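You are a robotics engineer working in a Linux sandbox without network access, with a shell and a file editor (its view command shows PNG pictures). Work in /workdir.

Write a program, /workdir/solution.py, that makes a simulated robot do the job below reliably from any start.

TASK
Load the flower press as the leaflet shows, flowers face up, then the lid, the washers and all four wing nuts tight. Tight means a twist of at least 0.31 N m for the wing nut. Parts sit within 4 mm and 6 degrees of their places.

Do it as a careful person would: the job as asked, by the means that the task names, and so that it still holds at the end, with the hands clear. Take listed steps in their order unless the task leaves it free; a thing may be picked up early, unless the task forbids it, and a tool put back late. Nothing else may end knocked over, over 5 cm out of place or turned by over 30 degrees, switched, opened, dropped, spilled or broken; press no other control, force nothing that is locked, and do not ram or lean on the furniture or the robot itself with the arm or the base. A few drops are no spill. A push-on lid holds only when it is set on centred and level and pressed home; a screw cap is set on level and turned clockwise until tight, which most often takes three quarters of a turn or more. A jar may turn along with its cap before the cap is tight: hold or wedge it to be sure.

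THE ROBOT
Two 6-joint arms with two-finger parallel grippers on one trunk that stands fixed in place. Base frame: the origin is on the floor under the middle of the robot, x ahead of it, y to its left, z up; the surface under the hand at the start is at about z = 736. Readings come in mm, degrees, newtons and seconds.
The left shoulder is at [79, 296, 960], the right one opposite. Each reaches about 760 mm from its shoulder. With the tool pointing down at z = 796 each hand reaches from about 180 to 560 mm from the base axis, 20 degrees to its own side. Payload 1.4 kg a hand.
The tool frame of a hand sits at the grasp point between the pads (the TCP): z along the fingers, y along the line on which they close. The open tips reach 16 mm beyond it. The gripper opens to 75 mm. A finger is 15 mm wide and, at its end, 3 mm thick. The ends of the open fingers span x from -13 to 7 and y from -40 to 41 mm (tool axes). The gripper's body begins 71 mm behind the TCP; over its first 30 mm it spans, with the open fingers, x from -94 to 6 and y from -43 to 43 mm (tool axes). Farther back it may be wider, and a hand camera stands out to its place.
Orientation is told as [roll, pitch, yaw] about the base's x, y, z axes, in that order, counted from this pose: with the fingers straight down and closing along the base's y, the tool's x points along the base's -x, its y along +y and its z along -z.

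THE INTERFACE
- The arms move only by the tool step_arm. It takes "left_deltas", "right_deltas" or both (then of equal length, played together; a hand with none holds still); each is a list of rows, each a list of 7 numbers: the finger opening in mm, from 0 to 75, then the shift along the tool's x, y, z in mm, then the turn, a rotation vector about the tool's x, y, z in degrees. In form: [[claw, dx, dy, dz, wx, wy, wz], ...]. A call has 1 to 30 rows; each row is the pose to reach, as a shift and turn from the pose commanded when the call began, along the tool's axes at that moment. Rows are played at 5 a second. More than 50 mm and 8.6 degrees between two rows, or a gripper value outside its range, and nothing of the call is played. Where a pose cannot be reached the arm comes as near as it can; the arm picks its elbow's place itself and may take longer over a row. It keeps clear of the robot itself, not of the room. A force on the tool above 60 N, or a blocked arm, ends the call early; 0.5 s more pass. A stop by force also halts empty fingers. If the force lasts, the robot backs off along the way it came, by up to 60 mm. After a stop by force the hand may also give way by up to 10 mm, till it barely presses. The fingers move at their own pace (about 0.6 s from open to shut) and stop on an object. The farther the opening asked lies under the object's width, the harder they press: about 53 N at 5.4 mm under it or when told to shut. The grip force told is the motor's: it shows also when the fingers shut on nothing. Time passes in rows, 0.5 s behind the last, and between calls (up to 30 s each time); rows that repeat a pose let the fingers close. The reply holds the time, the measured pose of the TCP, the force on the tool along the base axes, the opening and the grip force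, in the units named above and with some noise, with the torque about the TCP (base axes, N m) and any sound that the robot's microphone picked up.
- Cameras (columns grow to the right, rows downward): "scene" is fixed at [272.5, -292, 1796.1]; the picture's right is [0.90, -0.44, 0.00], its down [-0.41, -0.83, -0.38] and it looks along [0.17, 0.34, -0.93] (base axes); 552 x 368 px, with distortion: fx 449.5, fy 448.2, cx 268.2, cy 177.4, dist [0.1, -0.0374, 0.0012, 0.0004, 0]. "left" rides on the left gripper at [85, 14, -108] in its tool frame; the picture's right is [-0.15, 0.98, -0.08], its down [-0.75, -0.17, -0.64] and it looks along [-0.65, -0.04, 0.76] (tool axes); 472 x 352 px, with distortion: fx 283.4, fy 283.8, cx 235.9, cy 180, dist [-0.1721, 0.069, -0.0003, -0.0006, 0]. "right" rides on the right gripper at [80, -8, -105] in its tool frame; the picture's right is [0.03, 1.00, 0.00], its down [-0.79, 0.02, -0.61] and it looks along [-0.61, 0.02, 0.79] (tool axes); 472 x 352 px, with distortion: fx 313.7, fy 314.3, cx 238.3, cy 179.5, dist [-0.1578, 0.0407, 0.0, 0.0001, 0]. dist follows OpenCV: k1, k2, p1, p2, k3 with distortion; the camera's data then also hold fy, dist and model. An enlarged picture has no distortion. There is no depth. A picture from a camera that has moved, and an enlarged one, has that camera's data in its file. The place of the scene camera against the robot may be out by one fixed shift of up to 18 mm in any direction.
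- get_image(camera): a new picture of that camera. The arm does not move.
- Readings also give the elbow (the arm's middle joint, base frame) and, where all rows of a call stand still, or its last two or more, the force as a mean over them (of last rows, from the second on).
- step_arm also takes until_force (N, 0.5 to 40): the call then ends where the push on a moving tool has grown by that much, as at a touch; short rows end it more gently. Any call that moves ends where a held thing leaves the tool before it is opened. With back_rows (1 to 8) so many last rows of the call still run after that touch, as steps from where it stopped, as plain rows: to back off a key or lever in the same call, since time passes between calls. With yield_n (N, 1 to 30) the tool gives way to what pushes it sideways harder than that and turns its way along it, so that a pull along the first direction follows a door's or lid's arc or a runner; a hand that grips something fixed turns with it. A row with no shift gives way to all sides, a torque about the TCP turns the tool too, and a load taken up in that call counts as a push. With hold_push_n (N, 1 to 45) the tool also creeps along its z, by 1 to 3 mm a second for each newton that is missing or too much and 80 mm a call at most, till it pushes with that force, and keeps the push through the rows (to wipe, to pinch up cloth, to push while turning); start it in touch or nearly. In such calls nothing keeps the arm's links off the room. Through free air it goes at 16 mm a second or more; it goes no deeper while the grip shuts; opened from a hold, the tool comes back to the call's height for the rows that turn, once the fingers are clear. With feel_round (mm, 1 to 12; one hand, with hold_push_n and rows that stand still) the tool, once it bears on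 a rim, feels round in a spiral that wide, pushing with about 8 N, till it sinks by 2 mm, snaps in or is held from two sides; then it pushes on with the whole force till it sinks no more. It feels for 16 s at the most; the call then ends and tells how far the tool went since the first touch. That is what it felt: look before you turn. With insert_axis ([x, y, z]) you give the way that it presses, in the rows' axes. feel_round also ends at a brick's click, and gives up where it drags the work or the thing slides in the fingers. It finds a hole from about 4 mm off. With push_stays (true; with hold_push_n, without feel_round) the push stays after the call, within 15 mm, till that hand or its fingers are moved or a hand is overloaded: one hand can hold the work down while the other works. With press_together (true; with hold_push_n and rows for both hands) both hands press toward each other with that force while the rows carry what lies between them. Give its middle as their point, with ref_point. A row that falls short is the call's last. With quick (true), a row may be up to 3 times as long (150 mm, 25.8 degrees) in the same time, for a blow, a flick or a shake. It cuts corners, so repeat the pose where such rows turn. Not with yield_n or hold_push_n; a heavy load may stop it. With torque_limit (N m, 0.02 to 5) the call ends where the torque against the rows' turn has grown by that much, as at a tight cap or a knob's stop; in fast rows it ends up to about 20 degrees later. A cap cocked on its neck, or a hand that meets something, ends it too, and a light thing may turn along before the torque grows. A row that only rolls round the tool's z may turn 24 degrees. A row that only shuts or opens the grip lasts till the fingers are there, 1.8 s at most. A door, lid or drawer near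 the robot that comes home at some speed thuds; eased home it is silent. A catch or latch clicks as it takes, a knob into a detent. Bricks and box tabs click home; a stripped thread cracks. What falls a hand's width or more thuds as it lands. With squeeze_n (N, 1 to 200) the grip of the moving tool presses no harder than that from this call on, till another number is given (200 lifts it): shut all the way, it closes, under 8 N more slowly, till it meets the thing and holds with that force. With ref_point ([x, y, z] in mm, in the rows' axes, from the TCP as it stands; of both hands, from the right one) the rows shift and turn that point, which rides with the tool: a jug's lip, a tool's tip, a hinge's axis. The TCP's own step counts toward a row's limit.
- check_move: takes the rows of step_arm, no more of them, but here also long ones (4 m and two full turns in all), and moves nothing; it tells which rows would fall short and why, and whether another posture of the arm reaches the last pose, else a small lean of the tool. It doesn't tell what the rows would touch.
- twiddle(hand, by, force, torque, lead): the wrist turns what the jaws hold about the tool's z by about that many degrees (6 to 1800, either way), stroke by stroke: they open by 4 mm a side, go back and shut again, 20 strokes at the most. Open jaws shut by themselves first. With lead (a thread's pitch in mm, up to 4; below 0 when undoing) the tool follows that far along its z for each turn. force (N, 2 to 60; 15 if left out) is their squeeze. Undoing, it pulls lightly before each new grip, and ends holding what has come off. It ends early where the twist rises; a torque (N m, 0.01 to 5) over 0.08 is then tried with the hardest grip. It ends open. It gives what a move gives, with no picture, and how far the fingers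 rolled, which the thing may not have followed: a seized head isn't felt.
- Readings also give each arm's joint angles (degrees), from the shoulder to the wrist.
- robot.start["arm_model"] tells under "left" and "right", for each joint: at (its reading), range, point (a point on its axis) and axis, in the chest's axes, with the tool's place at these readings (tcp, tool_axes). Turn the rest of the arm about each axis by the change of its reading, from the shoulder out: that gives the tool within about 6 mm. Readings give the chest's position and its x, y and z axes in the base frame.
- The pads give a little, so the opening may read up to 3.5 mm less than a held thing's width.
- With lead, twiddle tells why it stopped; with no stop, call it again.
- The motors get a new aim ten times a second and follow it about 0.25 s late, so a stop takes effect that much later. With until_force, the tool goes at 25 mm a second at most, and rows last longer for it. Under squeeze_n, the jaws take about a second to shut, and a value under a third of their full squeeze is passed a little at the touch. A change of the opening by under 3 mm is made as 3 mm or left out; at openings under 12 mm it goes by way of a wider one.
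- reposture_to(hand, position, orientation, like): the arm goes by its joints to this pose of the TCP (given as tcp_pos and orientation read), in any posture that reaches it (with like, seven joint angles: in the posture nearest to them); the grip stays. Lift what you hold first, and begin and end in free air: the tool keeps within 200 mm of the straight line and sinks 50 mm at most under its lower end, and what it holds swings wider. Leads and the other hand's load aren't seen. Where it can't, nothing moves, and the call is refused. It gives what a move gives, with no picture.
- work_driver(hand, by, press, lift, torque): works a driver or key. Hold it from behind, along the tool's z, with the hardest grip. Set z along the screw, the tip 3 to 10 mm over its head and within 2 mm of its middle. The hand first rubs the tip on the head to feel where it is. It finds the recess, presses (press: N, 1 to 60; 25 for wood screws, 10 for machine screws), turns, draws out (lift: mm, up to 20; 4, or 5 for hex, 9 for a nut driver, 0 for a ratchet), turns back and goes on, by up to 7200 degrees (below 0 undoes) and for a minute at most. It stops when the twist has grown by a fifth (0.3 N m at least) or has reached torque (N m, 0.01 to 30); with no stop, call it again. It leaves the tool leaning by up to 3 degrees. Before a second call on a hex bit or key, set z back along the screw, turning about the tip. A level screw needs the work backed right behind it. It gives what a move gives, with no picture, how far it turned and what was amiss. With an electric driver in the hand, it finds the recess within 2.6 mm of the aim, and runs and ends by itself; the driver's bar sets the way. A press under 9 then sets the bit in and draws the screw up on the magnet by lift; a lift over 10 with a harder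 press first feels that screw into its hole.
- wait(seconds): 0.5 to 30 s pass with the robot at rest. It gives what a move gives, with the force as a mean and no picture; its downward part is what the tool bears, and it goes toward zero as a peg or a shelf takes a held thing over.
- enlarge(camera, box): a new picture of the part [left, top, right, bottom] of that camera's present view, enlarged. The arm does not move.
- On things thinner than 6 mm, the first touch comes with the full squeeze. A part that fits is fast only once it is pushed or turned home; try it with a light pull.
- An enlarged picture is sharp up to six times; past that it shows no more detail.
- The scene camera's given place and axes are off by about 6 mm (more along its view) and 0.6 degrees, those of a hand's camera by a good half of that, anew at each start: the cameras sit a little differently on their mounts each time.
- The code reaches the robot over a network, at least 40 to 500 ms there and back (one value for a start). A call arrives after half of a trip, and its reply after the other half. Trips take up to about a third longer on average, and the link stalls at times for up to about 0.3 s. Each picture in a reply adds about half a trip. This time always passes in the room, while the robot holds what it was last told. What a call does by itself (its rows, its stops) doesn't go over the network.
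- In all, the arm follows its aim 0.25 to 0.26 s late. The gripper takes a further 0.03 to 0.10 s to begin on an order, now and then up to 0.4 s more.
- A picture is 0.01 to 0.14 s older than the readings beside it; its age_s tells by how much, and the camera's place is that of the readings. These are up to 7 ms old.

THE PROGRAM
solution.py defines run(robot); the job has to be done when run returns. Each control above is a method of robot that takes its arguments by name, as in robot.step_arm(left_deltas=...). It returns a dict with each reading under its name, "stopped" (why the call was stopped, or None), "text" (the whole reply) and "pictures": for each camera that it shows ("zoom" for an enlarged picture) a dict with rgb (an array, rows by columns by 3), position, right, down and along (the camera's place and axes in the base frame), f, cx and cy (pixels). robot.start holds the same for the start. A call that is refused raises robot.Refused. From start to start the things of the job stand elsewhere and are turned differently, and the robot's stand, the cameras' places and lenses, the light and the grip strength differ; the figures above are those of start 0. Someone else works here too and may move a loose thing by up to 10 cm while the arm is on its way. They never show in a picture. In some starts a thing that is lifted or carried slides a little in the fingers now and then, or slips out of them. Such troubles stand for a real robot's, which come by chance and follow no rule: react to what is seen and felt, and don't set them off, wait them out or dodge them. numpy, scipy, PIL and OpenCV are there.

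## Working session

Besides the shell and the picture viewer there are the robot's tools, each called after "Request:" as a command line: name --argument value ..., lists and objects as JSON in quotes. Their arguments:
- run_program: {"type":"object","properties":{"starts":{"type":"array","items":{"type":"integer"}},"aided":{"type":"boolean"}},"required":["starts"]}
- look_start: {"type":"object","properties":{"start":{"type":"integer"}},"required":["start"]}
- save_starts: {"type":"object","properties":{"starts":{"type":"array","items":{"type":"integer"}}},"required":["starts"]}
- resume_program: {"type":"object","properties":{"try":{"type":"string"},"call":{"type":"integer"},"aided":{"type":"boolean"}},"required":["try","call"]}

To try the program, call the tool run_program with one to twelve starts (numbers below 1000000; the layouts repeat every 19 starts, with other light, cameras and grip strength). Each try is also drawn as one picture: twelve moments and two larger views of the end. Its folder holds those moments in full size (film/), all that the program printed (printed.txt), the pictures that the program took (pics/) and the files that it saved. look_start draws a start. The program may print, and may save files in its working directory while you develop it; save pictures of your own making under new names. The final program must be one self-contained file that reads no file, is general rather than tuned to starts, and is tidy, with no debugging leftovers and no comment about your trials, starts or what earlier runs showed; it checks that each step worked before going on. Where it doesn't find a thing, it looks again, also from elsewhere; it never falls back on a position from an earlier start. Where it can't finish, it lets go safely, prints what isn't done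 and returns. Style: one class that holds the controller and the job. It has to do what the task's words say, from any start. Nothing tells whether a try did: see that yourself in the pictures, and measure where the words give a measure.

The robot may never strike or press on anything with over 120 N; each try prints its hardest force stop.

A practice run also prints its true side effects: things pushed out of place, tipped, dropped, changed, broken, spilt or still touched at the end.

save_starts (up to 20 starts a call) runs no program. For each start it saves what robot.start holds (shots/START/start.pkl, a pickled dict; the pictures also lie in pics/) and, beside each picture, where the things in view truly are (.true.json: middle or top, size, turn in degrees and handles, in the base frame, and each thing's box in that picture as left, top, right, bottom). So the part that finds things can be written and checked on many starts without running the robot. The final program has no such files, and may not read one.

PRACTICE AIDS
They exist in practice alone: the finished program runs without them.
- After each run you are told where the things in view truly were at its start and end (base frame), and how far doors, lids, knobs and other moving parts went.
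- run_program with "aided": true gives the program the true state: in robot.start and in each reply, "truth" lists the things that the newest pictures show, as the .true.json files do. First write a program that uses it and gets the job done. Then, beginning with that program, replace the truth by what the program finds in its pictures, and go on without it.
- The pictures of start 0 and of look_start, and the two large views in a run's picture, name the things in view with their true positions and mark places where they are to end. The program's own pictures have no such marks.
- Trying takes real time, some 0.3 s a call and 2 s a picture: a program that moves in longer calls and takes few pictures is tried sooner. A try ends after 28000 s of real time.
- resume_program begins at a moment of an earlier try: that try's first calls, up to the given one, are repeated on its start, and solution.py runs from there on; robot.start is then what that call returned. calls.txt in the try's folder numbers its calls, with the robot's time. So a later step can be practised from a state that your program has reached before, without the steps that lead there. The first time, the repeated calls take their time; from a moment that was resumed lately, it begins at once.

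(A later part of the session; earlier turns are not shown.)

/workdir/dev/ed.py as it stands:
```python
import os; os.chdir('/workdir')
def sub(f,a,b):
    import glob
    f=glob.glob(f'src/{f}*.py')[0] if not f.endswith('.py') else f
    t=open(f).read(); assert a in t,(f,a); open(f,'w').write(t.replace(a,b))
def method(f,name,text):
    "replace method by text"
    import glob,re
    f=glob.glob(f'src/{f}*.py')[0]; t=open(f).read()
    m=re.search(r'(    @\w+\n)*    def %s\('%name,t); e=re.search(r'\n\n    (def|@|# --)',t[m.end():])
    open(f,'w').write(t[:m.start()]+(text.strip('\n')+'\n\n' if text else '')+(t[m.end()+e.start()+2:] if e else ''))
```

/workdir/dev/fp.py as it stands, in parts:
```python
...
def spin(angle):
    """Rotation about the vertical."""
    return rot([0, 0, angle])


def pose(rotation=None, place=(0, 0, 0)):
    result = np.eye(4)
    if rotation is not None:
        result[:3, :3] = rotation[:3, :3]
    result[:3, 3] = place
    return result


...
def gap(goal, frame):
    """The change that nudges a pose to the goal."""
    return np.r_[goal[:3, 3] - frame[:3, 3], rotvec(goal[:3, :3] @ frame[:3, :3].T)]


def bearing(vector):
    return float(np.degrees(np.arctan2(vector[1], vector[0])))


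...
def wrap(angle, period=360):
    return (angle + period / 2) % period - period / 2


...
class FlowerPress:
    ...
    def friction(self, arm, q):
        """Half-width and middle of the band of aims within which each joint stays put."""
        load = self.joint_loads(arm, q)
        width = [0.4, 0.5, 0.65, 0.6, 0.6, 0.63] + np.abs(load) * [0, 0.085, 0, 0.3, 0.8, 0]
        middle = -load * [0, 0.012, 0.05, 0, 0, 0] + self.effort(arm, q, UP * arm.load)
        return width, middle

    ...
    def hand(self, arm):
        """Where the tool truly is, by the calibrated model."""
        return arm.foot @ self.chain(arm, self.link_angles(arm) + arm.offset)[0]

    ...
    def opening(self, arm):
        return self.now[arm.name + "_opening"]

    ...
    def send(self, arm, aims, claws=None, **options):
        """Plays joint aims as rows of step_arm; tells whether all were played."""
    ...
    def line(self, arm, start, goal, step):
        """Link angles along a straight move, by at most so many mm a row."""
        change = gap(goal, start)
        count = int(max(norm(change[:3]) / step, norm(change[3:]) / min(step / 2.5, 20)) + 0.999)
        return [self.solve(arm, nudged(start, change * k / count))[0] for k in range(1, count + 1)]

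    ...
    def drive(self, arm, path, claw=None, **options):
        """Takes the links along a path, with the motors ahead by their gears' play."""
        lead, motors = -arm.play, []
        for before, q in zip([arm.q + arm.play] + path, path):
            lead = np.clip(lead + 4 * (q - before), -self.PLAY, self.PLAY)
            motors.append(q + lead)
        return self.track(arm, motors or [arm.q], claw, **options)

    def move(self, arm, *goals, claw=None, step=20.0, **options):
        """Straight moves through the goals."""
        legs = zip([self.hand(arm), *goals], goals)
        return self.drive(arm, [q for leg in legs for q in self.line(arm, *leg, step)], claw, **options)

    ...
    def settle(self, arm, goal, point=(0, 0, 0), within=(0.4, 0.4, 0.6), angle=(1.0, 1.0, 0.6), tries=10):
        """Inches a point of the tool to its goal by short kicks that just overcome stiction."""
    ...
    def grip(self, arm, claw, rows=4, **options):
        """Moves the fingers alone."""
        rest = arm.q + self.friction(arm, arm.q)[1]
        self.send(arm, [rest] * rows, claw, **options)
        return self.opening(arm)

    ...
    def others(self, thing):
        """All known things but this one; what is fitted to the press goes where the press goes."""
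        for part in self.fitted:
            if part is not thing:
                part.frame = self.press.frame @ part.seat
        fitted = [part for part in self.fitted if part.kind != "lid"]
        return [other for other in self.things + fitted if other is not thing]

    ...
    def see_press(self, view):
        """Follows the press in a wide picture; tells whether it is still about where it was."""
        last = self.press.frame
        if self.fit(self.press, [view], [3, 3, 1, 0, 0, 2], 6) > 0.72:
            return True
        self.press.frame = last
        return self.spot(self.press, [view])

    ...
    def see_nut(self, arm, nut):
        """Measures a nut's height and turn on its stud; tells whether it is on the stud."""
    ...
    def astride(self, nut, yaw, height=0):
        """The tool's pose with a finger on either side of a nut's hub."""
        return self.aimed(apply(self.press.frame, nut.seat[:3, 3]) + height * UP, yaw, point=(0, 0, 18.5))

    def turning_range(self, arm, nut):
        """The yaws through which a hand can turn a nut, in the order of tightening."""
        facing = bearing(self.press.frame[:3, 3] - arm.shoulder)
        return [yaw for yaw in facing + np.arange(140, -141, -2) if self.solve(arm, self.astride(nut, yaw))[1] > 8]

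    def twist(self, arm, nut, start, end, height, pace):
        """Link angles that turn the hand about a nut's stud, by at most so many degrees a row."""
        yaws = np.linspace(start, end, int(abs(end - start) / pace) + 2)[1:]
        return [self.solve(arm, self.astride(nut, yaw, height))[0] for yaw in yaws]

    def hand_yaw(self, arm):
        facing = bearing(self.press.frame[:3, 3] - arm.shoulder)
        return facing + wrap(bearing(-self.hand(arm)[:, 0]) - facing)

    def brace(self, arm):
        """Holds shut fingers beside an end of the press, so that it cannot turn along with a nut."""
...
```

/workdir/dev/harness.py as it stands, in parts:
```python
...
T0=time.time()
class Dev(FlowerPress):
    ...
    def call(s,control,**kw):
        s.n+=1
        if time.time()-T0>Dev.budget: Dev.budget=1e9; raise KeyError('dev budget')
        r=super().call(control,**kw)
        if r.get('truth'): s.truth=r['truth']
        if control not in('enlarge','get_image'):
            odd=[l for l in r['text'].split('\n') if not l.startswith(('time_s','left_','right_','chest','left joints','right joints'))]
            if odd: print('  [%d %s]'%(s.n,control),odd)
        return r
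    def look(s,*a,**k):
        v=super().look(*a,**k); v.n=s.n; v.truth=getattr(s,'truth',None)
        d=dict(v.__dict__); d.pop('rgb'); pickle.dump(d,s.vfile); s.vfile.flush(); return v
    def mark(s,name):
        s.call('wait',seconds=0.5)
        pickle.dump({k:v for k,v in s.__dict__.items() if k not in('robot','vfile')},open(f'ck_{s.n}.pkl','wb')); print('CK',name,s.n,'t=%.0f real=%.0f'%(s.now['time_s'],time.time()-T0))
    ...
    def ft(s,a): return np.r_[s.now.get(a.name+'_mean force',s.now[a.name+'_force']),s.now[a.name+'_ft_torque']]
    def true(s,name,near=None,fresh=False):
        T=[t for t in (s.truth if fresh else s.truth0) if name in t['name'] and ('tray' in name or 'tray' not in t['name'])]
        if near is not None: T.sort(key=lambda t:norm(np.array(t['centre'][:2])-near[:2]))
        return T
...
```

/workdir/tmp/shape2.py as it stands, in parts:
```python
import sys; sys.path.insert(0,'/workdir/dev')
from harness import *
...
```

```bash
cd /workdir; cut -c1-260 runs/026_start0/log.txt; python3 - <<'E'
import sys; sys.path.insert(0,'/workdir/dev')
from ed import *
sub('dev/harness.py','''        s.n+=1
        if time.time()-T0>Dev.budget: Dev.budget=1e9; raise KeyError('dev budget')
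''','''        if time.time()-T0>Dev.budget or (Dev.budget<1e9 and os.path.exists('/workdir/STOP')): Dev.budget=1e9; raise KeyError('dev budget')
        s.n+=1
''')
E
```

```text
   nut 0.92 0.97 [-51.95 -28.29  61.11] -163.2 press [357.21 -10.84 736.36] 104.8
   T [796.0, 814.0] 122.0 0 lid [358.0, -13.0, 800.0] -75.0 0 rel 18.0
stroke 0 122 -58 12.9 [-0.46 -0.37  0.09 -0.11  0.04 -0.02] 1233
   True 12.9 [ 3.    0.4  -0.2   0.38 -0.07  0.09] [-1.3  -0.2   0.3  -0.03 -0.06 -0.03] [-0.26 -0.98  0.46 -0.01 -0.12 -0.96]
   nut 0.92 0.97 [-52.09 -28.09  60.66] 18.2 press [358.32 -11.61 735.99] 104.9
   T [796.0, 814.0] -57.0 0 lid [359.0, -14.0, 800.0] -75.0 0 rel -161.0
stroke 1 123 -57 12.9 [ 1.07  0.53 -0.11 -0.01  0.05 -0.05] 1241
   True 12.9 [ 1.9   1.1   0.6   0.11 -0.13  0.01] [-2.1   0.7  -0.1  -0.03 -0.04  0.  ] [-0.24 -0.57  0.42 -0.13  0.02 -0.74]
   spot base 0.19 0.89 [357.69  -4.53 776.21] 108 0
   nut 0.91 0.97 [-51.97 -28.06  60.24] -155.2 press [357.69  -4.53 736.08] 108.4
   T [795.0, 813.0] 134.0 0 lid [359.0, -8.0, 800.0] -72.0 0 rel 26.0
stroke 2 133 -47 13.4 [ 0.85  1.16 -0.21 -0.08  0.07 -0.04] 1251
  [1252 step_arm] ['stopped in row 5 (right hand): the torque grew by the amount asked; the commanded pose is now the measured one']
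   False 13.4 [-1.   -1.3   1.3   0.01 -0.17  0.1 ] [ 0.5  -0.4   0.7   0.04 -0.03 -0.02] [  -0.37   -1.12    1.3    -0.56   -0.33 -171.88]
   T [795.0, 813.0] 126.0 0 lid [359.0, -8.0, 800.0] -72.0 0 rel 18.0
CK stop 1255 t=1775 real=125
   nut 0.91 0.97 [-51.41 -28.78  60.08] -163.1 press [357.11  -4.73 735.81] 108.5
   T [795.0, 813.0] 126.0 0 lid [359.0, -8.0, 800.0] -72.0 0 rel 18.0
stroke 3 125 -55 13.4 [-0.8  -0.71  0.29 -0.02  0.   -0.01] 1262
  [1263 step_arm] ['stopped in row 4 (right hand): the torque grew by the amount asked; the commanded pose is now the measured one']
   False 13.4 [-1.1  -1.4   1.1   0.07 -0.14  0.11] [-0.3  -0.1  -0.8  -0.03  0.    0.  ] [  -1.09   -1.19    1.07   -0.84   -0.35 -173.18]
   T [795.0, 813.0] 119.0 0 lid [360.0, -8.0, 800.0] -71.0 0 rel 11.0
CK stop 1266 t=1787 real=148
   nut 0.91 0.97 [-51.69 -27.9   60.11] -170.1 press [357.87  -4.52 736.32] 109.0
   T [795.0, 813.0] 119.0 0 lid [359.0, -8.0, 800.0] -71.0 0 rel 11.0
stroke 4 119 -61 13.2 [ 0.86  0.63 -0.04 -0.08  0.03 -0.01] 1273
  [1274 step_arm] ['stopped in row 5 (right hand): the torque grew by the amount asked; the commanded pose is now the measured one']
   False 13.2 [-0.6  -0.6   0.2   0.07 -0.15  0.08] [ 0.4   0.4   0.1  -0.03  0.    0.03] [  -1.18   -0.75    0.4    -0.53   -0.08 -170.97]
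   T [795.0, 813.0] 109.0 0 lid [359.0, -8.0, 800.0] -72.0 0 rel 0.0
CK stop 1277 t=1798 real=170
   nut 0.91 0.96 [-51.53 -28.7   60.1 ] -179.7 press [358.36  -5.61 736.22] 108.7
   T [795.0, 813.0] 109.0 0 lid [359.0, -8.0, 800.0] -72.0 0 rel 0.0
stroke 5 109 -64 13.2 [ 1.1   0.77 -0.1  -0.06  0.03  0.01] 1284
   True 13.2 [ 0.3   0.1  -1.1   0.21 -0.05  0.04] [ 0.3   1.    0.   -0.03 -0.02  0.  ] [ 0.44 -0.32  1.23 -0.1  -0.12 -0.74]
   nut 0.91 0.97 [-51.48 -28.45  59.64] 8.8 press [358.89  -5.69 736.2 ] 108.4
   T [795.0, 813.0] -63.0 0 lid [359.0, -9.0, 800.0] -72.0 0 rel -171.0
stroke 6 117 -63 12.6 [ 0.06 -0.03  0.13 -0.06 -0.01 -0.02] 1293
  [1294 step_arm] ['stopped in row 24 (right hand): the torque grew by the amount asked; the commanded pose is now the measured one']
   False 12.6 [-0.3  -0.8  -0.8   0.08 -0.02  0.1 ] [ 0.5  -0.1   0.1   0.01  0.    0.03] [  4.17   1.87  -0.46  -0.17  -0.1  -37.49]
   T [794.0, 812.0] 155.0 0 lid [356.0, -8.0, 800.0] -75.0 0 rel 50.0
CK stop 1297 t=1836 real=266
tq 0.1 [-0.15 -0.08 -0.19 -1.12  0.15  1.87] dq [ 0.   -0.02  0.01 -0.18  0.03  0.17] yaw -25.3 [398.42 -46.79 814.42] 12.6 [-2.94 -1.93 -1.31  0.11 -0.01  0.22] [ 0.22  0.12 -0.15] [392.29  84.92 797.73]
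   T [794.0, 812.0] 155.0 0 lid [356.0, -8.0, 800.0] -75.0 0 rel 50.0
tq 0.2 [-0.29 -0.17 -0.37 -2.24  0.31  3.11] dq [-0.03 -0.02  0.01 -0.08  0.1   0.42] yaw -25.7 [398.94 -46.49 814.36] 12.6 [-1.22 -1.4  -0.31  0.12 -0.04  0.29] [-0.54  0.13  0.27] [392.29  84.92 797.73]
   T [794.0, 812.0] 155.0 0 lid [356.0, -7.0, 800.0] -75.0 0 rel 50.0
tq 0.3 [-0.44 -0.25 -0.56 -3.37  0.46  4.35] dq [-0.07  0.02 -0.02  0.08  0.02  1.21] yaw -27.0 [399.69 -46.11 814.36] 12.6 [-3.77 -2.55  0.08  0.08  0.02  0.33] [-0.12 -0.29  0.04] [392.28  84.92 797.73]
tq 0.3 [-0.44 -0.25 -0.56 -3.37  0.46  4.37] dq [-0.02 -0.   -0.03  0.07  0.08  1.22] yaw -28.2 [400.21 -45.65 814.43] 12.6 [-3.61 -2.28 -0.18  0.09 -0.02  0.26] [0.22 0.42 0.22] [392.28  84.92 797.73]
tq 0.3 [-0.44 -0.25 -0.56 -3.37  0.45  4.38] dq [-0.04 -0.02  0.01  0.12  0.11  1.18] yaw -29.5 [400.57 -45.62 814.41] 12.6 [-1.26 -1.49  1.4   0.16 -0.06  0.25] [0.14 0.43 0.38] [392.35  84.91 797.73]
   T [794.0, 812.0] 152.0 0 lid [358.0, -6.0, 800.0] -76.0 1 rel 48.0
tq 0.4 [-0.59 -0.33 -0.75 -4.49  0.6   5.66] dq [-0.14 -0.02  0.03  0.25  0.08  2.58] yaw -32.2 [401.45 -45.49 814.44] 12.6 [-3.77 -2.93  0.52  0.11 -0.06  0.28] [ 0.15 -0.11  0.51] [392.61  84.87 797.71]
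tq 0.4 [-0.59 -0.33 -0.75 -4.49  0.57  5.7 ] dq [-0.11  0.01 -0.02  0.36  0.04  2.69] yaw -35.0 [401.88 -45.28 814.54] 12.6 [-4.83 -3.07  0.78  0.13 -0.04  0.3 ] [ 0.19 -0.23  0.18] [392.88  84.82 797.69]
tq 0.4 [-0.59 -0.33 -0.75 -4.49  0.55  5.75] dq [-0.1   0.01 -0.01  0.3   0.07  2.53] yaw -37.6 [402.51 -45.11 814.57] 12.6 [-4.7  -3.07  0.61  0.13 -0.03  0.27] [0.63 0.14 0.  ] [393.13  84.78 797.68]
   T [794.0, 813.0] 144.0 1 lid [360.0, -6.0, 801.0] -76.0 2 rel 40.0
tq 0.5 [-0.74 -0.41 -0.93 -5.62  0.66  7.08] dq [-0.13 -0.01 -0.    0.39  0.12  3.68] yaw -41.4 [403.71 -44.87 814.56] 12.6 [-4.33 -2.41  1.04  0.08 -0.02  0.33] [ 0.33 -0.28  0.14] [393.59  84.7  797.73]
tq 0.5 [-0.74 -0.41 -0.93 -5.62  0.62  7.14] dq [-0.12  0.01  0.04  0.43  0.01  3.61] yaw -45.2 [404.64 -44.53 814.61] 12.6 [-5.09 -2.89  1.3   0.13 -0.01  0.27] [0.47 0.01 0.35] [393.9   84.64 797.71]
tq 0.5 [-0.74 -0.41 -0.93 -5.62  0.58  7.2 ] dq [-0.11 -0.01 -0.02  0.5  -0.03  3.4 ] yaw -48.7 [405.25 -44.47 814.68] 12.6 [-5.57 -3.24  1.78  0.05 -0.02  0.32] [ 0.59 -0.09 -0.05] [394.18  84.59 797.69]
   T [794.0, 813.0] 133.0 3 lid [362.0, -5.0, 802.0] -75.0 3 rel 28.0
tq 0.6 [-0.89 -0.5  -1.12 -6.74  0.64  8.57] dq [-0.14  0.01  0.01  0.58 -0.    4.61] yaw -53.4 [406.56 -44.34 814.7 ] 12.6 [-4.57 -2.13  1.87  0.02  0.    0.38] [0.89 0.03 0.22] [394.4   84.56 797.67]
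tq 0.6 [-0.89 -0.5  -1.12 -6.75  0.58  8.63] dq [-0.06 -0.03 -0.    0.64 -0.02  4.68] yaw -58.2 [407.52 -44.03 814.68] 12.6 [-4.57 -2.37  2.51  0.   -0.02  0.36] [0.52 0.5  0.54] [394.67  84.51 797.66]
tq 0.6 [-0.89 -0.5  -1.12 -6.75  0.52  8.68] dq [-0.08  0.01  0.01  0.69 -0.06  4.57] yaw -62.8 [408.46 -44.22 814.64] 12.6 [-5.85 -2.84  2.35  0.05 -0.01  0.35] [0.54 0.03 0.59] [394.9   84.47 797.65]
   T [794.0, 814.0] 120.0 4 lid [364.0, -5.0, 803.0] -75.0 5 rel 15.0
tq 0.7 [-1.03 -0.58 -1.31 -7.87  0.53 10.06] dq [-0.06 -0.01 -0.03  0.77 -0.21  5.94] yaw -68.8 [409.84 -43.88 814.61] 12.6 [-5.37 -2.46  2.46 -0.03  0.02  0.37] [0.73 0.11 0.28] [395.13  84.43 797.63]
tq 0.7 [-1.03 -0.58 -1.31 -7.87  0.45 10.09] dq [-0.06  0.04 -0.07  0.82 -0.29  5.48] yaw -74.3 [411.07 -43.68 814.91] 12.6 [-6.61 -2.66  2.23  0.    0.05  0.36] [0.74 0.17 0.32] [395.58  84.35 797.61]
tq 0.7 [-1.03 -0.58 -1.31 -7.87  0.36 10.08] dq [-0.04 -0.02  0.    0.7  -0.43  5.43] yaw -79.8 [412.15 -43.37 814.96] 12.6 [-6.45 -2.4   1.64 -0.05  0.07  0.33] [ 1.26 -0.01 -0.03] [395.99  84.54 797.61]
   T [794.0, 814.0] 104.0 7 lid [367.0, -4.0, 804.0] -75.0 7 rel -1.0
   T [794.0, 812.0] 105.0 0 lid [361.0, -6.0, 800.0] -74.0 0 rel -1.0
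CK end 1325 t=1860 real=401
```

```bash
cd /workdir && cat > solution.py <<'E'
import sys; sys.path.insert(0,'/workdir/dev')
from harness import *
def run(robot):
    sys.stdout=open('log.txt','w',buffering=1); Dev.budget=500
    s=Dev(robot,resume='026_start0/ck_1325.pkl')
    def T():
        try:
            t=s.true('wing nut',nut.frame[:3,3],True)[0]; l=s.true('lid',None,True)[0]; b=s.true('base',None,True)[0]; print('   T',t['foot_top_z'],t['yaw'],t['tilt'],'lid',l['centre'],l['yaw'],l['tilt'],b['tilt'],'rel',wrap(t['yaw']-b['yaw']))
        except Exception as e: print('   T?',e)
    try:
        nut=s.fitted[-1]; s.others(None); arm=s.right
        for k in range(6):
            Y=s.turning_range(arm,nut)
            w=s.hand_yaw(arm); a=Y[0]-(Y[0]-w)%180; nut.seat=pose(spin(w-bearing(s.press.frame[:,0])),nut.seat[:3,3])
            s.drive(arm,s.line(arm,s.hand(arm),s.astride(nut,s.hand_yaw(arm),19),10)+s.twist(arm,nut,s.hand_yaw(arm),a,19,20))
            s.see_press(s.look(arm)); s.see_nut(arm,nut); T(); s.brace(s.left)
            a+=wrap(bearing(nut.frame[:,0])-a,180); e=max(a-180,Y[-1]+15)
            s.move(arm,s.astride(nut,a),step=4); s.settle(arm,s.astride(nut,a),(0,0,14),0.8,2,3)
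            print('stroke',k,'%.0f %.0f'%(a,e),s.grip(arm,0,squeeze_n=200),s.ft(arm),s.n)
            for b in np.linspace(a,e,7)[1:]:
                P=np.array([arm.q]+s.twist(arm,nut,s.hand_yaw(arm),b,0,7)); way=np.clip(np.gradient(P,axis=0)/0.08,-1,1)
                aims=[q+s.friction(arm,q)[1]+s.friction(arm,q)[0]*w for q,w in zip(P,way)]
                s.send(arm,aims+aims[-1:]*3)
                print(' yaw %.0f'%s.hand_yaw(arm),'lag',aims[-1]-arm.q,gap(s.astride(nut,b),s.hand(arm))[:3],s.opening(arm),s.ft(arm),s.hand(s.left)[:2,3])
                s.look(arm); T()
            s.grip(arm,0,1); s.grip(arm,42,2)
        s.mark('end')
    except Exception: traceback.print_exc(file=sys.stdout); s.mark('fail')
E
```

```text
(no output)
```

Request:
resume_program --try "026_start0" --call 1325 --aided true

```text
refused: call: 1 to 1324 in that try
```

```bash
cd /workdir; cut -c1-260 runs/027_start0/log.txt
```

```text
cut: runs/027_start0/log.txt: No such file or directory
```

Request:
resume_program --try "026_start0" --call 1324 --aided true

```text
start 0: the program ran to its end; ended at 2020 s after 115 calls; force stops 0; side effects: none; picture: runs/027_start0/film.png
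truly, at the start (base frame, mm): flower press base middle [547.0, 99.0, 772.0], turned 51.0 degrees; spacer card middle [609.0, 291.0, 751.0], turned -102.0 degrees; daisy blotter middle [679.0, 271.0, 751.0], turned 69.0 degrees; spacer card middle [457.0, 327.0, 751.0], turned 71.0 degrees; pansy blotter middle [636.0, 433.0, 751.0], turned -86.0 degrees; spacer card middle [560.0, 447.0, 751.0], turned 87.0 degrees; fern blotter middle [717.0, 417.0, 751.0], turned 83.0 degrees; spacer card middle [535.0, 310.0, 751.0], turned -102.0 degrees; flower press lid middle [602.0, -122.0, 767.0], turned -94.0 degrees; thick washer middle [534.0, -56.0, 752.0], turned -92.0 degrees; thick washer middle [532.0, -107.0, 752.0], turned 79.0 degrees; thick washer middle [529.0, -166.0, 752.0], turned -96.0 degrees; thick washer middle [525.0, -224.0, 752.0], turned -68.0 degrees; wing nut middle [404.0, -6.0, 742.0], turned 14.0 degrees; wing nut middle [448.0, -288.0, 742.0], turned 86.0 degrees; wing nut middle [386.0, -202.0, 741.0], turned -60.0 degrees
truly, at the end (base frame, mm): flower press base middle [400.0, -70.0, 772.0], turned -72.0 degrees; flower press lid middle [399.0, -70.0, 800.0], turned 108.0 degrees; thick washer middle [410.0, -12.0, 793.0], turned -180.0 degrees; thick washer middle [389.0, -128.0, 793.0], turned -3.0 degrees; thick washer middle [356.0, -31.0, 793.0], turned -170.0 degrees; thick washer middle [443.0, -110.0, 794.0], turned -173.0 degrees; wing nut middle [308.0, -191.0, 742.0], turned -40.0 degrees; wing nut middle [443.0, -110.0, 809.0], turned 168.0 degrees; wing nut middle [356.0, -30.0, 803.0], turned 136.0 degrees; wing nut tray middle [570.0, -263.0, 743.0], turned -68.0 degrees; blotter tray middle [581.0, 368.0, 742.0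], turned -104.0 degrees; leaflet middle [838.0, 44.0, 868.0], turned -92.0 degrees
```

```bash
cd /workdir; cut -c1-260 runs/027_start0/log.txt
```

```text
   nut 0.91 0.96 [-51.9  -28.22  59.22] 178.1 press [360.78  -3.72 736.32] 106.5
   T [794.0, 812.0] 105.0 0 lid [361.0, -6.0, 800.0] -74.0 0 0 rel -1.0
stroke 0 105 -64 12.9 [-0.81 -0.72 -0.2  -0.05 -0.1  -0.02] 1333
 yaw 79 lag [-0.85  1.08 -1.04 -0.57  0.34  2.45] [6.44 0.12 1.17] 12.9 [-7.78 -4.43  0.09  0.04 -0.17  0.35] [397.66  84.42]
   T [794.0, 812.0] 81.0 1 lid [359.0, -2.0, 800.0] -80.0 1 0 rel -19.0
 yaw 50 lag [-0.82  1.15 -1.2  -0.58  0.27  1.99] [7.61 0.91 1.01] 12.3 [-5.97 -3.28  0.91 -0.07  0.04  0.28] [397.66  84.42]
   T [794.0, 812.0] 68.0 0 lid [358.0, -2.0, 800.0] -81.0 1 0 rel -31.0
 yaw 23 lag [-1.06 -1.58 -0.05 -2.4   0.47  2.77] [11.62  1.54  0.62] 12.0 [ 3.73  4.87 -0.05 -0.1  -0.06  0.43] [403.15  83.46]
   T [794.0, 813.0] 43.0 1 lid [359.0, 1.0, 800.0] -86.0 2 1 rel -51.0
 yaw -5 lag [-1.17 -1.61  0.05 -2.29  0.49  3.21] [12.76  0.68  0.82] 12.0 [ 4.25  4.78  0.19 -0.11 -0.08  0.45] [403.34  83.42]
   T [794.0, 812.0] 16.0 0 lid [358.0, 1.0, 800.0] -86.0 1 0 rel -78.0
 yaw -32 lag [-1.12 -1.71  0.33 -2.9   0.6   3.6 ] [15.05  1.1   0.94] 12.0 [ 3.82  3.94  0.1  -0.04 -0.09  0.49] [403.6   83.38]
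   T [794.0, 812.0] -10.0 0 lid [357.0, 1.0, 800.0] -88.0 1 0 rel -102.0
 yaw -59 lag [-0.91 -1.35 -0.31 -3.93  1.5   4.74] [25.46  0.46  1.01] 12.0 [ 1.51  2.43  0.05  0.3  -0.14  0.5 ] [405.04  83.14]
   T [794.0, 812.0] -36.0 1 lid [351.0, 4.0, 800.0] -95.0 2 1 rel -121.0
   spot base 0.19 0.75 [350.06   6.14 776.53] 86 0
   nut 0.85 0.00 [-52.07 -28.09  58.84] -137.7 press [350.06   6.14 736.39] 85.6
   T [794.0, 812.0] -37.0 0 lid [350.0, 4.0, 800.0] -95.0 1 0 rel -122.0
stroke 1 128 -52 12.3 [ 0.93  0.87 -0.28 -0.06 -0.02 -0.08] 1353
 yaw 101 lag [-1.16  1.45 -1.34 -0.86  2.41  2.88] [12.83 -4.35  0.52] 12.3 [-8.31 -3.34  1.14  0.19 -0.17  0.5 ] [416.22  77.72]
   T [794.0, 813.0] -59.0 3 lid [347.0, 13.0, 802.0] -107.0 4 3 rel -132.0
 yaw 73 lag [-1.96  1.66 -1.55 -1.28  3.2   3.7 ] [19.22 -7.79 -1.1 ] 12.0 [-9.97 -3.37  1.7   0.25 -0.29  0.73] [420.09  77.01]
   T [795.0, 815.0] -85.0 6 lid [347.0, 18.0, 804.0] -112.0 7 6 rel -153.0
 yaw 47 lag [-4.11  1.17 -1.46 -1.36  8.05  5.84] [ 37.23 -28.27  -2.48] 12.3 [-12.45   2.23  -0.06   0.29  -0.18   1.28] [435.56  73.63]
   T [795.0, 818.0] -108.0 13 lid [350.0, 38.0, 809.0] -135.0 14 13 rel -153.0
 yaw 17 lag [-3.05 -1.24  0.41 -4.34  5.56  7.01] [ 32.93 -13.78  -6.42] 12.6 [-3.87  6.25  1.08  0.1  -0.5   1.29] [443.34  78.47]
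   T [800.0, 820.0] -137.0 9 lid [381.0, 6.0, 808.0] -164.0 9 8 rel -153.0
 yaw -21 lag [-0.7  -1.63  0.66 -0.48  2.1   1.57] [ 4.69 -7.61 -0.73] 12.0 [ 4.9   4.61 -0.83  0.03  0.18  0.22] [417.63  76.7 ]
   T [793.0, 814.0] -178.0 7 lid [428.0, -39.0, 803.0] 155.0 7 6 rel -153.0
 yaw -51 lag [-0.51 -1.51  0.59 -0.79  1.48  1.6 ] [ 4.38 -4.58 -0.8 ] 12.0 [ 4.43  3.32 -0.91  0.06  0.21  0.19] [417.63  76.7 ]
   T [794.0, 814.0] 152.0 5 lid [422.0, -73.0, 802.0] 125.0 5 4 rel -153.0
   nut 0.63 0.81 [-51.51 -29.32  62.33] -126.8 press [350.06   6.14 736.39] 85.6
   T [794.0, 812.0] 152.0 1 lid [425.0, -70.0, 800.0] 125.0 1 0 rel -153.0
stroke 2 139 -41 10.9 [-0.47 -0.46 -0.03 -0.06 -0.06 -0.03] 1374
 yaw 111 lag [-0.5   1.36 -1.2   0.98  0.01  2.28] [ 0.05 -2.05  0.08] 10.9 [-4.33 -4.15  0.31  0.07 -0.03  0.27] [410.71  78.18]
   T [794.0, 812.0] 128.0 0 lid [411.0, -87.0, 800.0] 101.0 1 0 rel -153.0
 yaw 81 lag [-0.23  1.37 -1.05  1.87 -0.89  2.75] [-6.67 -0.96 -0.31] 11.2 [-3.26 -4.41  0.02 -0.06  0.11  0.29] [410.71  78.18]
   T [794.0, 813.0] 99.0 2 lid [396.0, -100.0, 800.0] 72.0 2 1 rel -153.0
 yaw 50 lag [-0.19  1.29 -0.88  1.17 -0.2   2.16] [-3.58  0.12 -0.13] 11.2 [-3.88 -3.72  0.32  0.05  0.04  0.28] [410.71  78.18]
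   T [794.0, 812.0] 68.0 0 lid [364.0, -100.0, 800.0] 41.0 1 0 rel -153.0
 yaw 21 lag [-0.31 -1.41  0.5   0.   -0.37  2.34] [-3.09 -0.14 -0.08] 10.9 [ 6.11  3.95 -0.34 -0.06  0.2   0.3 ] [410.71  78.18]
   T [794.0, 812.0] 39.0 1 lid [340.0, -86.0, 800.0] 12.0 1 0 rel -153.0
 yaw -9 lag [-0.21 -1.44  0.58 -0.35 -0.32  2.44] [-1.87  1.24 -0.18] 10.9 [ 5.08  3.02 -0.56  0.07 -0.06  0.25] [410.71  78.18]
   T [794.0, 812.0] 9.0 1 lid [325.0, -63.0, 800.0] -18.0 1 0 rel -153.0
 yaw -39 lag [-0.37 -1.28  0.38 -0.59 -0.32  2.6 ] [ 1.22  1.15 -0.26] 10.9 [ 4.79  2.47 -1.03  0.14 -0.04  0.31] [410.71  78.18]
   T [794.0, 812.0] -21.0 1 lid [323.0, -36.0, 800.0] -48.0 1 0 rel -153.0
   no nut 0.49
   T [794.0, 812.0] -21.0 1 lid [323.0, -36.0, 800.0] -48.0 1 0 rel -153.0
stroke 3 155 -25 11.5 [ 0.32  1.04  0.2  -0.02 -0.06 -0.05] 1394
 yaw 127 lag [-0.2   1.47 -1.38  0.39  0.18  2.41] [-0.18  3.   -0.2 ] 10.9 [-4.85 -4.11  1.26  0.09 -0.01  0.31] [410.71  78.18]
   T [794.0, 812.0] -39.0 1 lid [331.0, -21.0, 800.0] -66.0 1 0 rel -153.0
 yaw 97 lag [-0.49  1.44 -1.3   0.4   0.3   2.29] [ 2.19 -0.11 -0.15] 10.9 [-5.82 -4.01  0.64  0.07 -0.05  0.3 ] [410.71  78.19]
   T [794.0, 812.0] -68.0 0 lid [350.0, -2.0, 800.0] -95.0 1 0 rel -152.0
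 yaw 71 lag [-2.66  1.55 -1.32 -0.74  4.12  4.12] [ 21.65 -15.49  -0.54] 11.2 [-10.85  -1.8    1.23   0.22  -0.34   0.87] [427.3   76.05]
   T [793.0, 814.0] -91.0 5 lid [348.0, 20.0, 803.0] -118.0 5 4 rel -153.0
 yaw 42 lag [-3.19  0.08 -0.46 -1.89  5.31  4.68] [ 27.89 -18.93  -2.34] 13.2 [-6.81  4.16 -0.99 -0.1   0.08  1.01] [430.65  75.33]
   T [792.0, 816.0] -97.0 12 lid [349.0, 25.0, 807.0] -124.0 13 12 rel -153.0
 yaw 11 lag [-2.38 -1.39 -0.38 -3.49  5.66  3.86] [ 31.72 -11.79  -2.56] 13.7 [-0.9   6.31 -0.67  0.2   0.04  0.69] [432.41  76.52]
   T [793.0, 815.0] -126.0 8 lid [370.0, 8.0, 804.0] -153.0 9 8 rel -153.0
 yaw -23 lag [-0.04 -1.36  0.26 -1.92  1.86  2.5 ] [ 7.96  1.26 -1.67] 2.5 [ 4.75  2.61 -0.02  0.13  0.09  0.26] [416.23  78.83]
   T [794.0, 812.0] 158.0 1 lid [412.0, -68.0, 800.0] 131.0 1 0 rel -153.0
   spot base 0.14 0.54 [361.97  -6.41 776.25] 131 0
   spot base 0.14 0.52 [344.17  12.84 776.2 ] 132 0
   no nut 0.47
   T [794.0, 812.0] 158.0 1 lid [412.0, -68.0, 800.0] 131.0 1 0 rel -153.0
stroke 4 0 -62 2.8 [-1.38 -1.14 -0.26  0.07  0.   -0.05] 1414
 yaw -10 lag [-0.07 -1.32  0.33 -0.63 -0.14  1.08] [-0.47  1.78 -0.34] 2.5 [ 5.95  3.12 -0.15  0.15  0.08  0.04] [410.76  77.1 ]
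   T [794.0, 812.0] 158.0 1 lid [412.0, -67.0, 800.0] 131.0 1 0 rel -153.0
 yaw -20 lag [-0.16 -1.32  0.32 -0.83 -0.13  1.35] [ 0.88  1.98 -0.27] 2.5 [ 5.22  2.26 -0.42  0.14  0.06  0.11] [410.76  77.1 ]
   T [794.0, 812.0] 156.0 1 lid [410.0, -67.0, 800.0] 129.0 1 0 rel -153.0
 yaw -30 lag [-0.26 -1.29  0.28 -1.05 -0.01  1.69] [ 2.5   2.15 -0.26] 2.5 [ 4.64  2.68  0.21  0.18 -0.01  0.15] [410.76  77.1 ]
   T [794.0, 812.0] 154.0 0 lid [408.0, -67.0, 800.0] 127.0 1 0 rel -153.0
 yaw -40 lag [-0.59 -1.42  0.43 -1.37  0.56  2.15] [ 5.82 -0.35 -0.19] 2.2 [ 3.66  3.22 -0.4   0.14 -0.02  0.16] [410.76  77.1 ]
   T [795.0, 812.0] 149.0 0 lid [403.0, -67.0, 800.0] 122.0 0 0 rel -153.0
 yaw -50 lag [-0.78 -1.67  0.84 -1.23  0.69  1.95] [ 4.94 -3.26  0.06] 2.2 [ 3.76  3.98 -0.13  0.08 -0.07  0.18] [410.76  77.1 ]
   T [794.0, 812.0] 144.0 0 lid [402.0, -66.0, 800.0] 117.0 1 0 rel -152.0
 yaw -61 lag [-0.27 -1.3   0.23 -0.57  0.76  1.79] [ 5.25 -3.58  0.05] 2.5 [ 3.88  2.92 -0.4   0.07 -0.12  0.18] [410.76  77.1 ]
   T [794.0, 812.0] 135.0 1 lid [399.0, -70.0, 800.0] 108.0 1 0 rel -153.0
   no nut 0.31
   T [794.0, 812.0] 135.0 1 lid [399.0, -70.0, 800.0] 108.0 1 0 rel -153.0
stroke 5 143 -37 0.0 [-0.18 -0.05 -0.17  0.05 -0.04 -0.01] 1434
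 yaw 113 lag [-0.36  1.08 -0.51  0.46 -0.13  0.68] [-0.61 -1.53 -0.89] 0.0 [-4.24 -2.77  0.19  0.03 -0.03  0.06] [410.76  77.1 ]
   T [794.0, 812.0] 136.0 1 lid [399.0, -70.0, 800.0] 108.0 1 0 rel -152.0
 yaw 83 lag [-0.27  1.33 -1.04  0.45 -0.09  0.76] [ 0.78  0.82 -0.42] 0.0 [-5.24 -4.28  0.43  0.05 -0.04  0.07] [410.76  77.1 ]
   T [794.0, 812.0] 136.0 1 lid [399.0, -70.0, 800.0] 108.0 1 0 rel -152.0
 yaw 53 lag [-0.36  1.47 -1.11  0.79 -0.12  0.94] [ 0.16 -0.39 -0.79] 0.0 [-5.51 -3.7   0.12 -0.02 -0.05  0.03] [410.76  77.1 ]
Traceback (most recent call last):
  File "solution.py", line 25, in run
    s.look(arm); T()
    ~~~~~~^^^^^
  File "/workdir/dev/harness.py", line 25, in look
    v=super().look(*a,**k); v.n=s.n; v.truth=getattr(s,'truth',None)
  File "/workdir/dev/fp.py", line 456, in look
    picture = self.call("enlarge", camera=name, box=box)["pictures"]["zoom"]
              ~~~~~~~~~^^^^^^^^^^^^^^^^^^^^^^^^^^^^^^^^^
  File "/workdir/dev/harness.py", line 16, in call
    if time.time()-T0>Dev.budget or (Dev.budget<1e9 and os.path.exists('/workdir/STOP')): Dev.budget=1e9; raise KeyError('dev budget')
                                                                                                          ^^^^^^^^^^^^^^^^^^^^^^^^^^^^
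KeyError: 'dev budget'
CK fail 1440 t=2020 real=501
```

```bash
cd /workdir
sed -n '/CK washer 823/,$p' runs/023_start0/log.txt | grep -v "bring\|stud \|off \[" | cut -c1-170 | head -120
```

```text
CK washer 823 t=1104 real=356
grasp nut [ 317.01 -186.15  742.62] ('right', (0, 0, 13), 27, 0, 20, 0, 45, 11.4)
   spot nut 0.39 0.77 [ 315.59 -186.56  742.4 ] -65 96
   settled [ 3.22  1.05 -4.35  0.55 -0.65  0.04] [ 18.51  18.81 144.08  -2.01  80.02  -4.92]
   settled [ 2.34  1.2  -4.39  0.44 -0.79  0.1 ] [ 18.53  18.82 144.1   -2.2   80.38  -3.5 ]
   settled [ 2.2   0.98 -4.41  0.46 -0.79  0.33] [ 18.58  18.82 144.1   -2.2   80.41  -3.52]
   settled [ 2.04  1.22 -4.44  0.41 -0.86  0.09] [ 18.52  18.83 144.09  -2.22  80.48  -3.01]
   spot nut 0.56 0.68 [ 317.02 -186.14  742.65] -63 94
grasp nut [ 387.83 -200.09  741.7 ] ('right', (0, 0, 13), 30, 0, 45, 0, 45, 7.6)
   spot nut 0.49 0.92 [ 386.58 -198.41  740.89] -58 118
   settled [ 3.11  1.1  -1.07 -0.07  0.07  0.  ] [ 10.71  27.82 153.69 -45.89  73.5  -16.81]
   settled [ 3.2   0.74 -0.46 -0.18 -0.26  0.16] [ 10.75  27.73 153.47 -45.41  73.58 -16.59]
   settled [ 1.47  0.09 -0.85 -0.23  0.62  0.09] [ 10.68  28.19 154.19 -47.31  73.5  -16.9 ]
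  seized 30.8 [-0.74  0.07  2.14  1.84  1.32  0.77]
   held 0.96 1 [-0.08  0.07 -0.07  0.07 -0.86 -0.24] 30.8
   spot nut 0.53 0.88 [ 320.54 -364.32  745.2 ] 1 0
grasp nut [ 320.54 -364.32  745.2 ] ('right', (0, 0, 8.5), 1, 14, 0, 0, 18, 9.1)
   spot nut 0.60 0.92 [ 321.74 -364.1   745.12] 1 0
   settled [ 0.66 -0.29  0.63  0.11 -0.46  0.05] [-11.78  32.04 119.32  29.79  88.88 -15.29]
   settled [-0.13 -0.27  0.61  0.11 -0.46  0.12] [-11.78  32.04 119.32  29.79  88.88 -15.29]
  seized 2.5 [-0.07  0.17 -0.39 -0.79 -0.46  0.38]
   held 0.94 1 [-0.31  0.03  0.67  0.27 -0.11 -0.25] 2.5
   held 0.93 1 [-0.19  0.01  0.24 -0.11 -0.47  0.88] 2.5
   held 0.94 1 [ 0.35  0.04 -0.61  0.45  0.49 -0.93] 2.5
   held 0.95 1 [ 0.03 -0.01 -0.1   0.22 -0.12 -0.34] 2.5
   held 0.94 1 [ 0.02 -0.02  0.    0.19  0.11 -0.12] 2.5
   held 0.95 1 [ 0.16 -0.07 -0.26  0.26 -0.1  -0.22] 2.5
  gate -8.2 -8.0 [ 0.05  0.48 -0.22  0.01  0.67  0.21] [ 3.7   2.5  -0.3   0.04  0.    0.  ] 933
   nut 0.96 0.00 [52.53 28.47 65.24] -120.6 press [342.55  -0.38 735.  ] 62.7
CK nut 939 t=1258 real=514
grasp nut [ 317.02 -186.14  742.65] ('right', (0, 0, 13), 27, 0, 20, 0, 45, 14.4)
   spot nut 0.38 0.77 [ 315.88 -187.12  742.38] -65 96
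   settled [ 0.7   0.7  -4.22  0.55 -0.7  -0.08] [ 18.59  19.06 143.83  -2.4   80.51  -3.91]
   settled [-0.44  0.93 -3.98  0.42 -0.63  0.06] [ 18.57  18.96 144.04  -2.8   80.71  -3.1 ]
   settled [-0.98  0.95 -4.2   0.59 -0.61  0.04] [ 18.33  18.96 143.92  -2.5   80.49  -3.89]
   settled [-0.87  0.76 -4.53  0.64 -0.69  0.11] [ 18.5   19.09 143.69  -2.2   80.49  -3.97]
   spot nut 0.55 0.67 [ 316.79 -185.99  742.8 ] -63 94
grasp nut [ 450.1  -285.73  742.86] ('right', (0, 0, 9), 286, 0, 20, 0, 35.0, 40.3)
   spot nut 0.65 0.94 [ 449.96 -286.24  742.3 ] 87 96
   settled [-0.29 -0.72 -1.63  0.41 -0.05 -0.03] [  2.61  41.53 101.81  34.08 105.3   72.51]
   settled [-1.48 -0.09 -2.35  0.41 -0.14  0.27] [  2.68  41.7  101.46  34.46 105.29  72.52]
   settled [-0.94 -0.42 -2.54  0.49 -0.31  0.02] [  2.71  41.82 101.19  34.79 105.38  72.52]
   settled [-0.5  -1.74 -2.49  0.33 -0.09 -0.14] [  2.48  41.62 101.58  34.37 105.09  72.52]
  seized 13.2 [ -6.95  -0.81   4.77  -4.47  -0.33 -29.74]
   held 0.71 9 [-1.19  0.59  0.78 -1.03  3.8   1.32] 12.9
   spot nut 0.51 0.77 [ 312.94 -361.65  743.07] 124 93
grasp nut [ 312.94 -361.65  743.07] ('right', (0, 0, 13), 34, 0, -38, 0, 45, 5.2)
   spot nut 0.57 0.78 [ 312.86 -360.46  742.18] 124 97
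   settled [ -1.52  -3.   -12.14  -0.23  -0.67  -0.47] [  2.73  62.25  85.43  72.97 107.5  -25.91]
   settled [ -1.55  -3.26 -12.66  -0.15  -0.9   -0.5 ] [  2.72  62.45  85.07  73.41 107.48 -25.81]
   settled [ -1.04  -3.23 -12.2   -0.14  -1.06  -0.49] [  2.72  62.48  85.07  73.38 107.5  -25.81]
   settled [ -1.5   -2.94 -12.3   -0.06  -1.07  -0.22] [  2.79  62.5   85.09  73.38 107.69 -25.81]
   spot nut 0.52 0.76 [ 312.37 -361.09  743.02] 124 93
grasp nut [ 312.37 -361.09  743.02] ('right', (0, 0, 13), 34, 0, -32, 0, 45, 6.3)
   spot nut 0.49 0.76 [ 313.15 -360.42  742.57] 123 95
   settled [-0.02 -1.87 -3.74 -0.08 -0.74 -0.3 ] [  1.12  55.96  93.82  63.18 104.11 -30.71]
   settled [ 0.2  -1.95 -3.78 -0.08 -0.73 -0.35] [  1.12  55.96  93.83  63.18 104.1  -30.71]
   settled [ 0.2  -1.94 -3.81 -0.08 -0.73 -0.61] [  1.12  55.96  93.82  63.18 104.11 -30.71]
   settled [ 0.21 -1.94 -3.84 -0.08 -0.73 -0.55] [  1.1   55.96  93.82  63.17 104.11 -30.71]
   spot nut 0.51 0.76 [ 312.64 -361.19  743.05] 124 93
grasp nut [ 443.87 -194.4   748.54] ('right', (0, 0, 8.5), -11, 14, 0, 0, 18, 8.8)
   spot nut 0.63 0.90 [ 444.94 -195.27  748.57] -11 0
   settled [ 0.4  -0.07 -0.11  0.27 -0.22 -0.24] [11.32 53.71 77.22 50.52 88.17 19.11]
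   settled [-0.56  0.3  -0.12  0.27 -0.22 -0.01] [11.32 53.71 77.22 50.52 88.17 19.11]
  seized 2.5 [ 0.59  0.16  0.   -0.03 -0.2  -0.37]
   held 0.93 1 [ 0.21  0.03 -0.4  -0.21  0.    0.26] 2.5
   held 0.93 1 [ 0.27 -0.03 -0.74  0.07 -0.44  0.57] 2.5
   held 0.94 1 [ 0.24 -0.07 -0.19  0.59  0.65 -1.35] 2.5
   spot base 0.34 0.72 [341.65   0.01 776.2 ] 63 0
   held 0.94 1 [-0.09 -0.01  0.13  0.06 -0.08  0.05] 2.5
   spot base 0.34 0.71 [341.7    0.51 776.21] 63 0
   held 0.94 1 [ 0.22 -0.26 -0.61  0.98 -0.65 -0.01] 2.8
   spot base 0.32 0.70 [341.31   0.94 776.36] 62 0
  gate -7.6 -8.0 [-0.35 -0.93  0.32 -0.52 -0.45  0.53] [-2.1  -1.9   0.2   0.19 -0.08  0.02] 1091
   nut 0.93 0.00 [-51.32 -29.33  65.34] 45.8 press [341.29   0.28 735.68] 62.4
CK nut 1097 t=1479 real=727
grasp nut [ 312.64 -361.19  743.05] ('right', (0, 0, 13), 34, 0, -38, 0, 45, 8.2)
   spot nut 0.64 0.77 [ 312.87 -360.73  742.21] 124 97
   settled [ -1.28  -2.61 -12.06  -0.31  -0.76  -0.42] [  2.62  62.22  85.41  73.1  107.1  -26.8 ]
   settled [ -1.51  -3.21 -12.9   -0.17  -1.07  -0.49] [  2.59  62.51  84.85  73.75 107.09 -26.61]
   settled [ -1.32  -3.16 -12.93  -0.17  -1.07  -0.42] [  2.59  62.51  84.86  73.75 107.12 -26.61]
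   settled [ -0.91  -3.22 -11.79  -0.14  -0.48  -0.45] [  2.62  62.11  85.56  72.87 107.1  -26.51]
   spot nut 0.49 0.76 [ 312.91 -361.16  742.99] 125 94
grasp nut [ 316.79 -185.99  742.8 ] ('right', (0, 0, 13), 27, 0, 20, 0, 45, 17.4)
   spot nut 0.36 0.74 [ 315.58 -185.68  742.55] -70 94
   settled [ 0.86 -0.61 -3.11  0.6  -0.59  0.08] [ 21.13  19.39 143.09  -1.3   85.7    2.6 ]
   settled [ 0.82 -0.77 -3.34  0.63 -0.95 -0.09] [ 20.84  19.51 142.72  -0.7   85.48   2.7 ]
   settled [ 0.85 -0.36 -3.4   0.66 -0.99  0.45] [ 20.88  19.49 142.7   -0.61  85.3    2.02]
   settled [ 1.11 -0.16 -3.39  0.81 -0.98  0.26] [ 21.07  19.52 142.7   -0.6   85.3    1.59]
   spot nut 0.55 0.65 [ 317.34 -186.41  742.52] -63 96
grasp nut [ 312.91 -361.16  742.99] ('right', (0, 0, 13), 35, 0, -32, 0, 45, 9.3)
   spot nut 0.54 0.77 [ 313.25 -360.77  742.52] 123 95
   settled [-0.92 -2.08 -3.88  0.3  -0.41 -0.58] [  1.    55.73  93.81  62.99 103.88 -31.09]
   settled [-1.05 -2.08 -3.92  0.2  -0.62 -0.61] [  0.9   55.93  93.51  63.3  103.7  -31.1 ]
   settled [-1.1  -2.17 -3.87  0.2  -0.38 -0.61] [  0.89  55.72  93.79  62.98 103.71 -31.11]
   settled [-1.38 -2.45 -3.89  0.33 -0.5  -0.41] [  0.97  56.09  93.37  63.39 103.83 -30.81]
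   spot nut 0.52 0.76 [ 312.52 -361.31  742.99] 124 94
grasp nut [ 317.34 -186.41  742.52] ('right', (0, 0, 13), 27, 0, 20, 0, 45, 21.2)
   spot nut 0.36 0.75 [ 315.78 -185.57  742.57] -70 94
   settled [ 0.37 -1.24 -2.02  0.55 -0.52 -0.03] [ 22.11  20.73 140.38   2.37  87.2    2.7 ]
   settled [ 0.89 -1.1  -1.89  0.2  -0.66  0.16] [ 21.64  20.58 140.57   2.17  86.53   2.11]
   settled [-0.02 -0.7  -1.86  0.24 -0.34  0.75] [ 21.89  20.43 140.92   1.71  86.49   1.51]
  seized 31.1 [ 0.02  1.65  2.82 -8.51  0.07 -3.32]
  [1202 step_arm] ['stopped in row 9 (right hand): the held thing left the tool; the commanded pose is now the measured one']
   spot nut 0.46 0.90 [ 327.22 -176.09  745.09] -93 1
grasp nut [ 312.52 -361.31  742.99] ('right', (0, 0, 13), 34, 0, -20, 0, 45, 10.2)
   spot nut 0.41 0.74 [ 312.77 -361.14  742.72] 124 95
   settled [ 4.65 -0.21 -3.43 -0.22 -0.92  0.55] [ -1.33  44.02 108.6   47.9   99.32 -36.31]
   settled [ 4.75 -0.27 -3.44 -0.22 -0.93  0.59] [ -1.4   44.02 108.6   47.9   99.32 -36.32]
   settled [ 4.73 -0.24 -3.44 -0.25 -0.94  0.45] [ -1.4   44.02 108.6   47.9   99.32 -36.32]
   settled [ 4.72 -0.22 -3.41 -0.25 -0.95  0.6 ] [ -1.3   44.02 108.6   47.9   99.31 -36.39]
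   spot nut 0.52 0.76 [ 312.57 -361.29  742.95] 124 94
grasp nut [ 327.22 -176.09  745.09] ('right', (0, 0, 8.5), 87, 14, 0, 0, 18, 9.1)
   spot nut 0.41 0.92 [ 326.6  -176.17  745.11] -92 1
Traceback (most recent call last):
  File "solution.py", line 10, in run
    for x,y in s.STUDS: s.install('nut',[x,y,66]); s.mark('nut')
                        ~~~~~~~~~^^^^^^^^^^^^^^^^
  File "/workdir/dev/fp.py", line 1584, in install
    arm = self.fetch(kind, face, lambda *how: best_seat(*how)[0])
```

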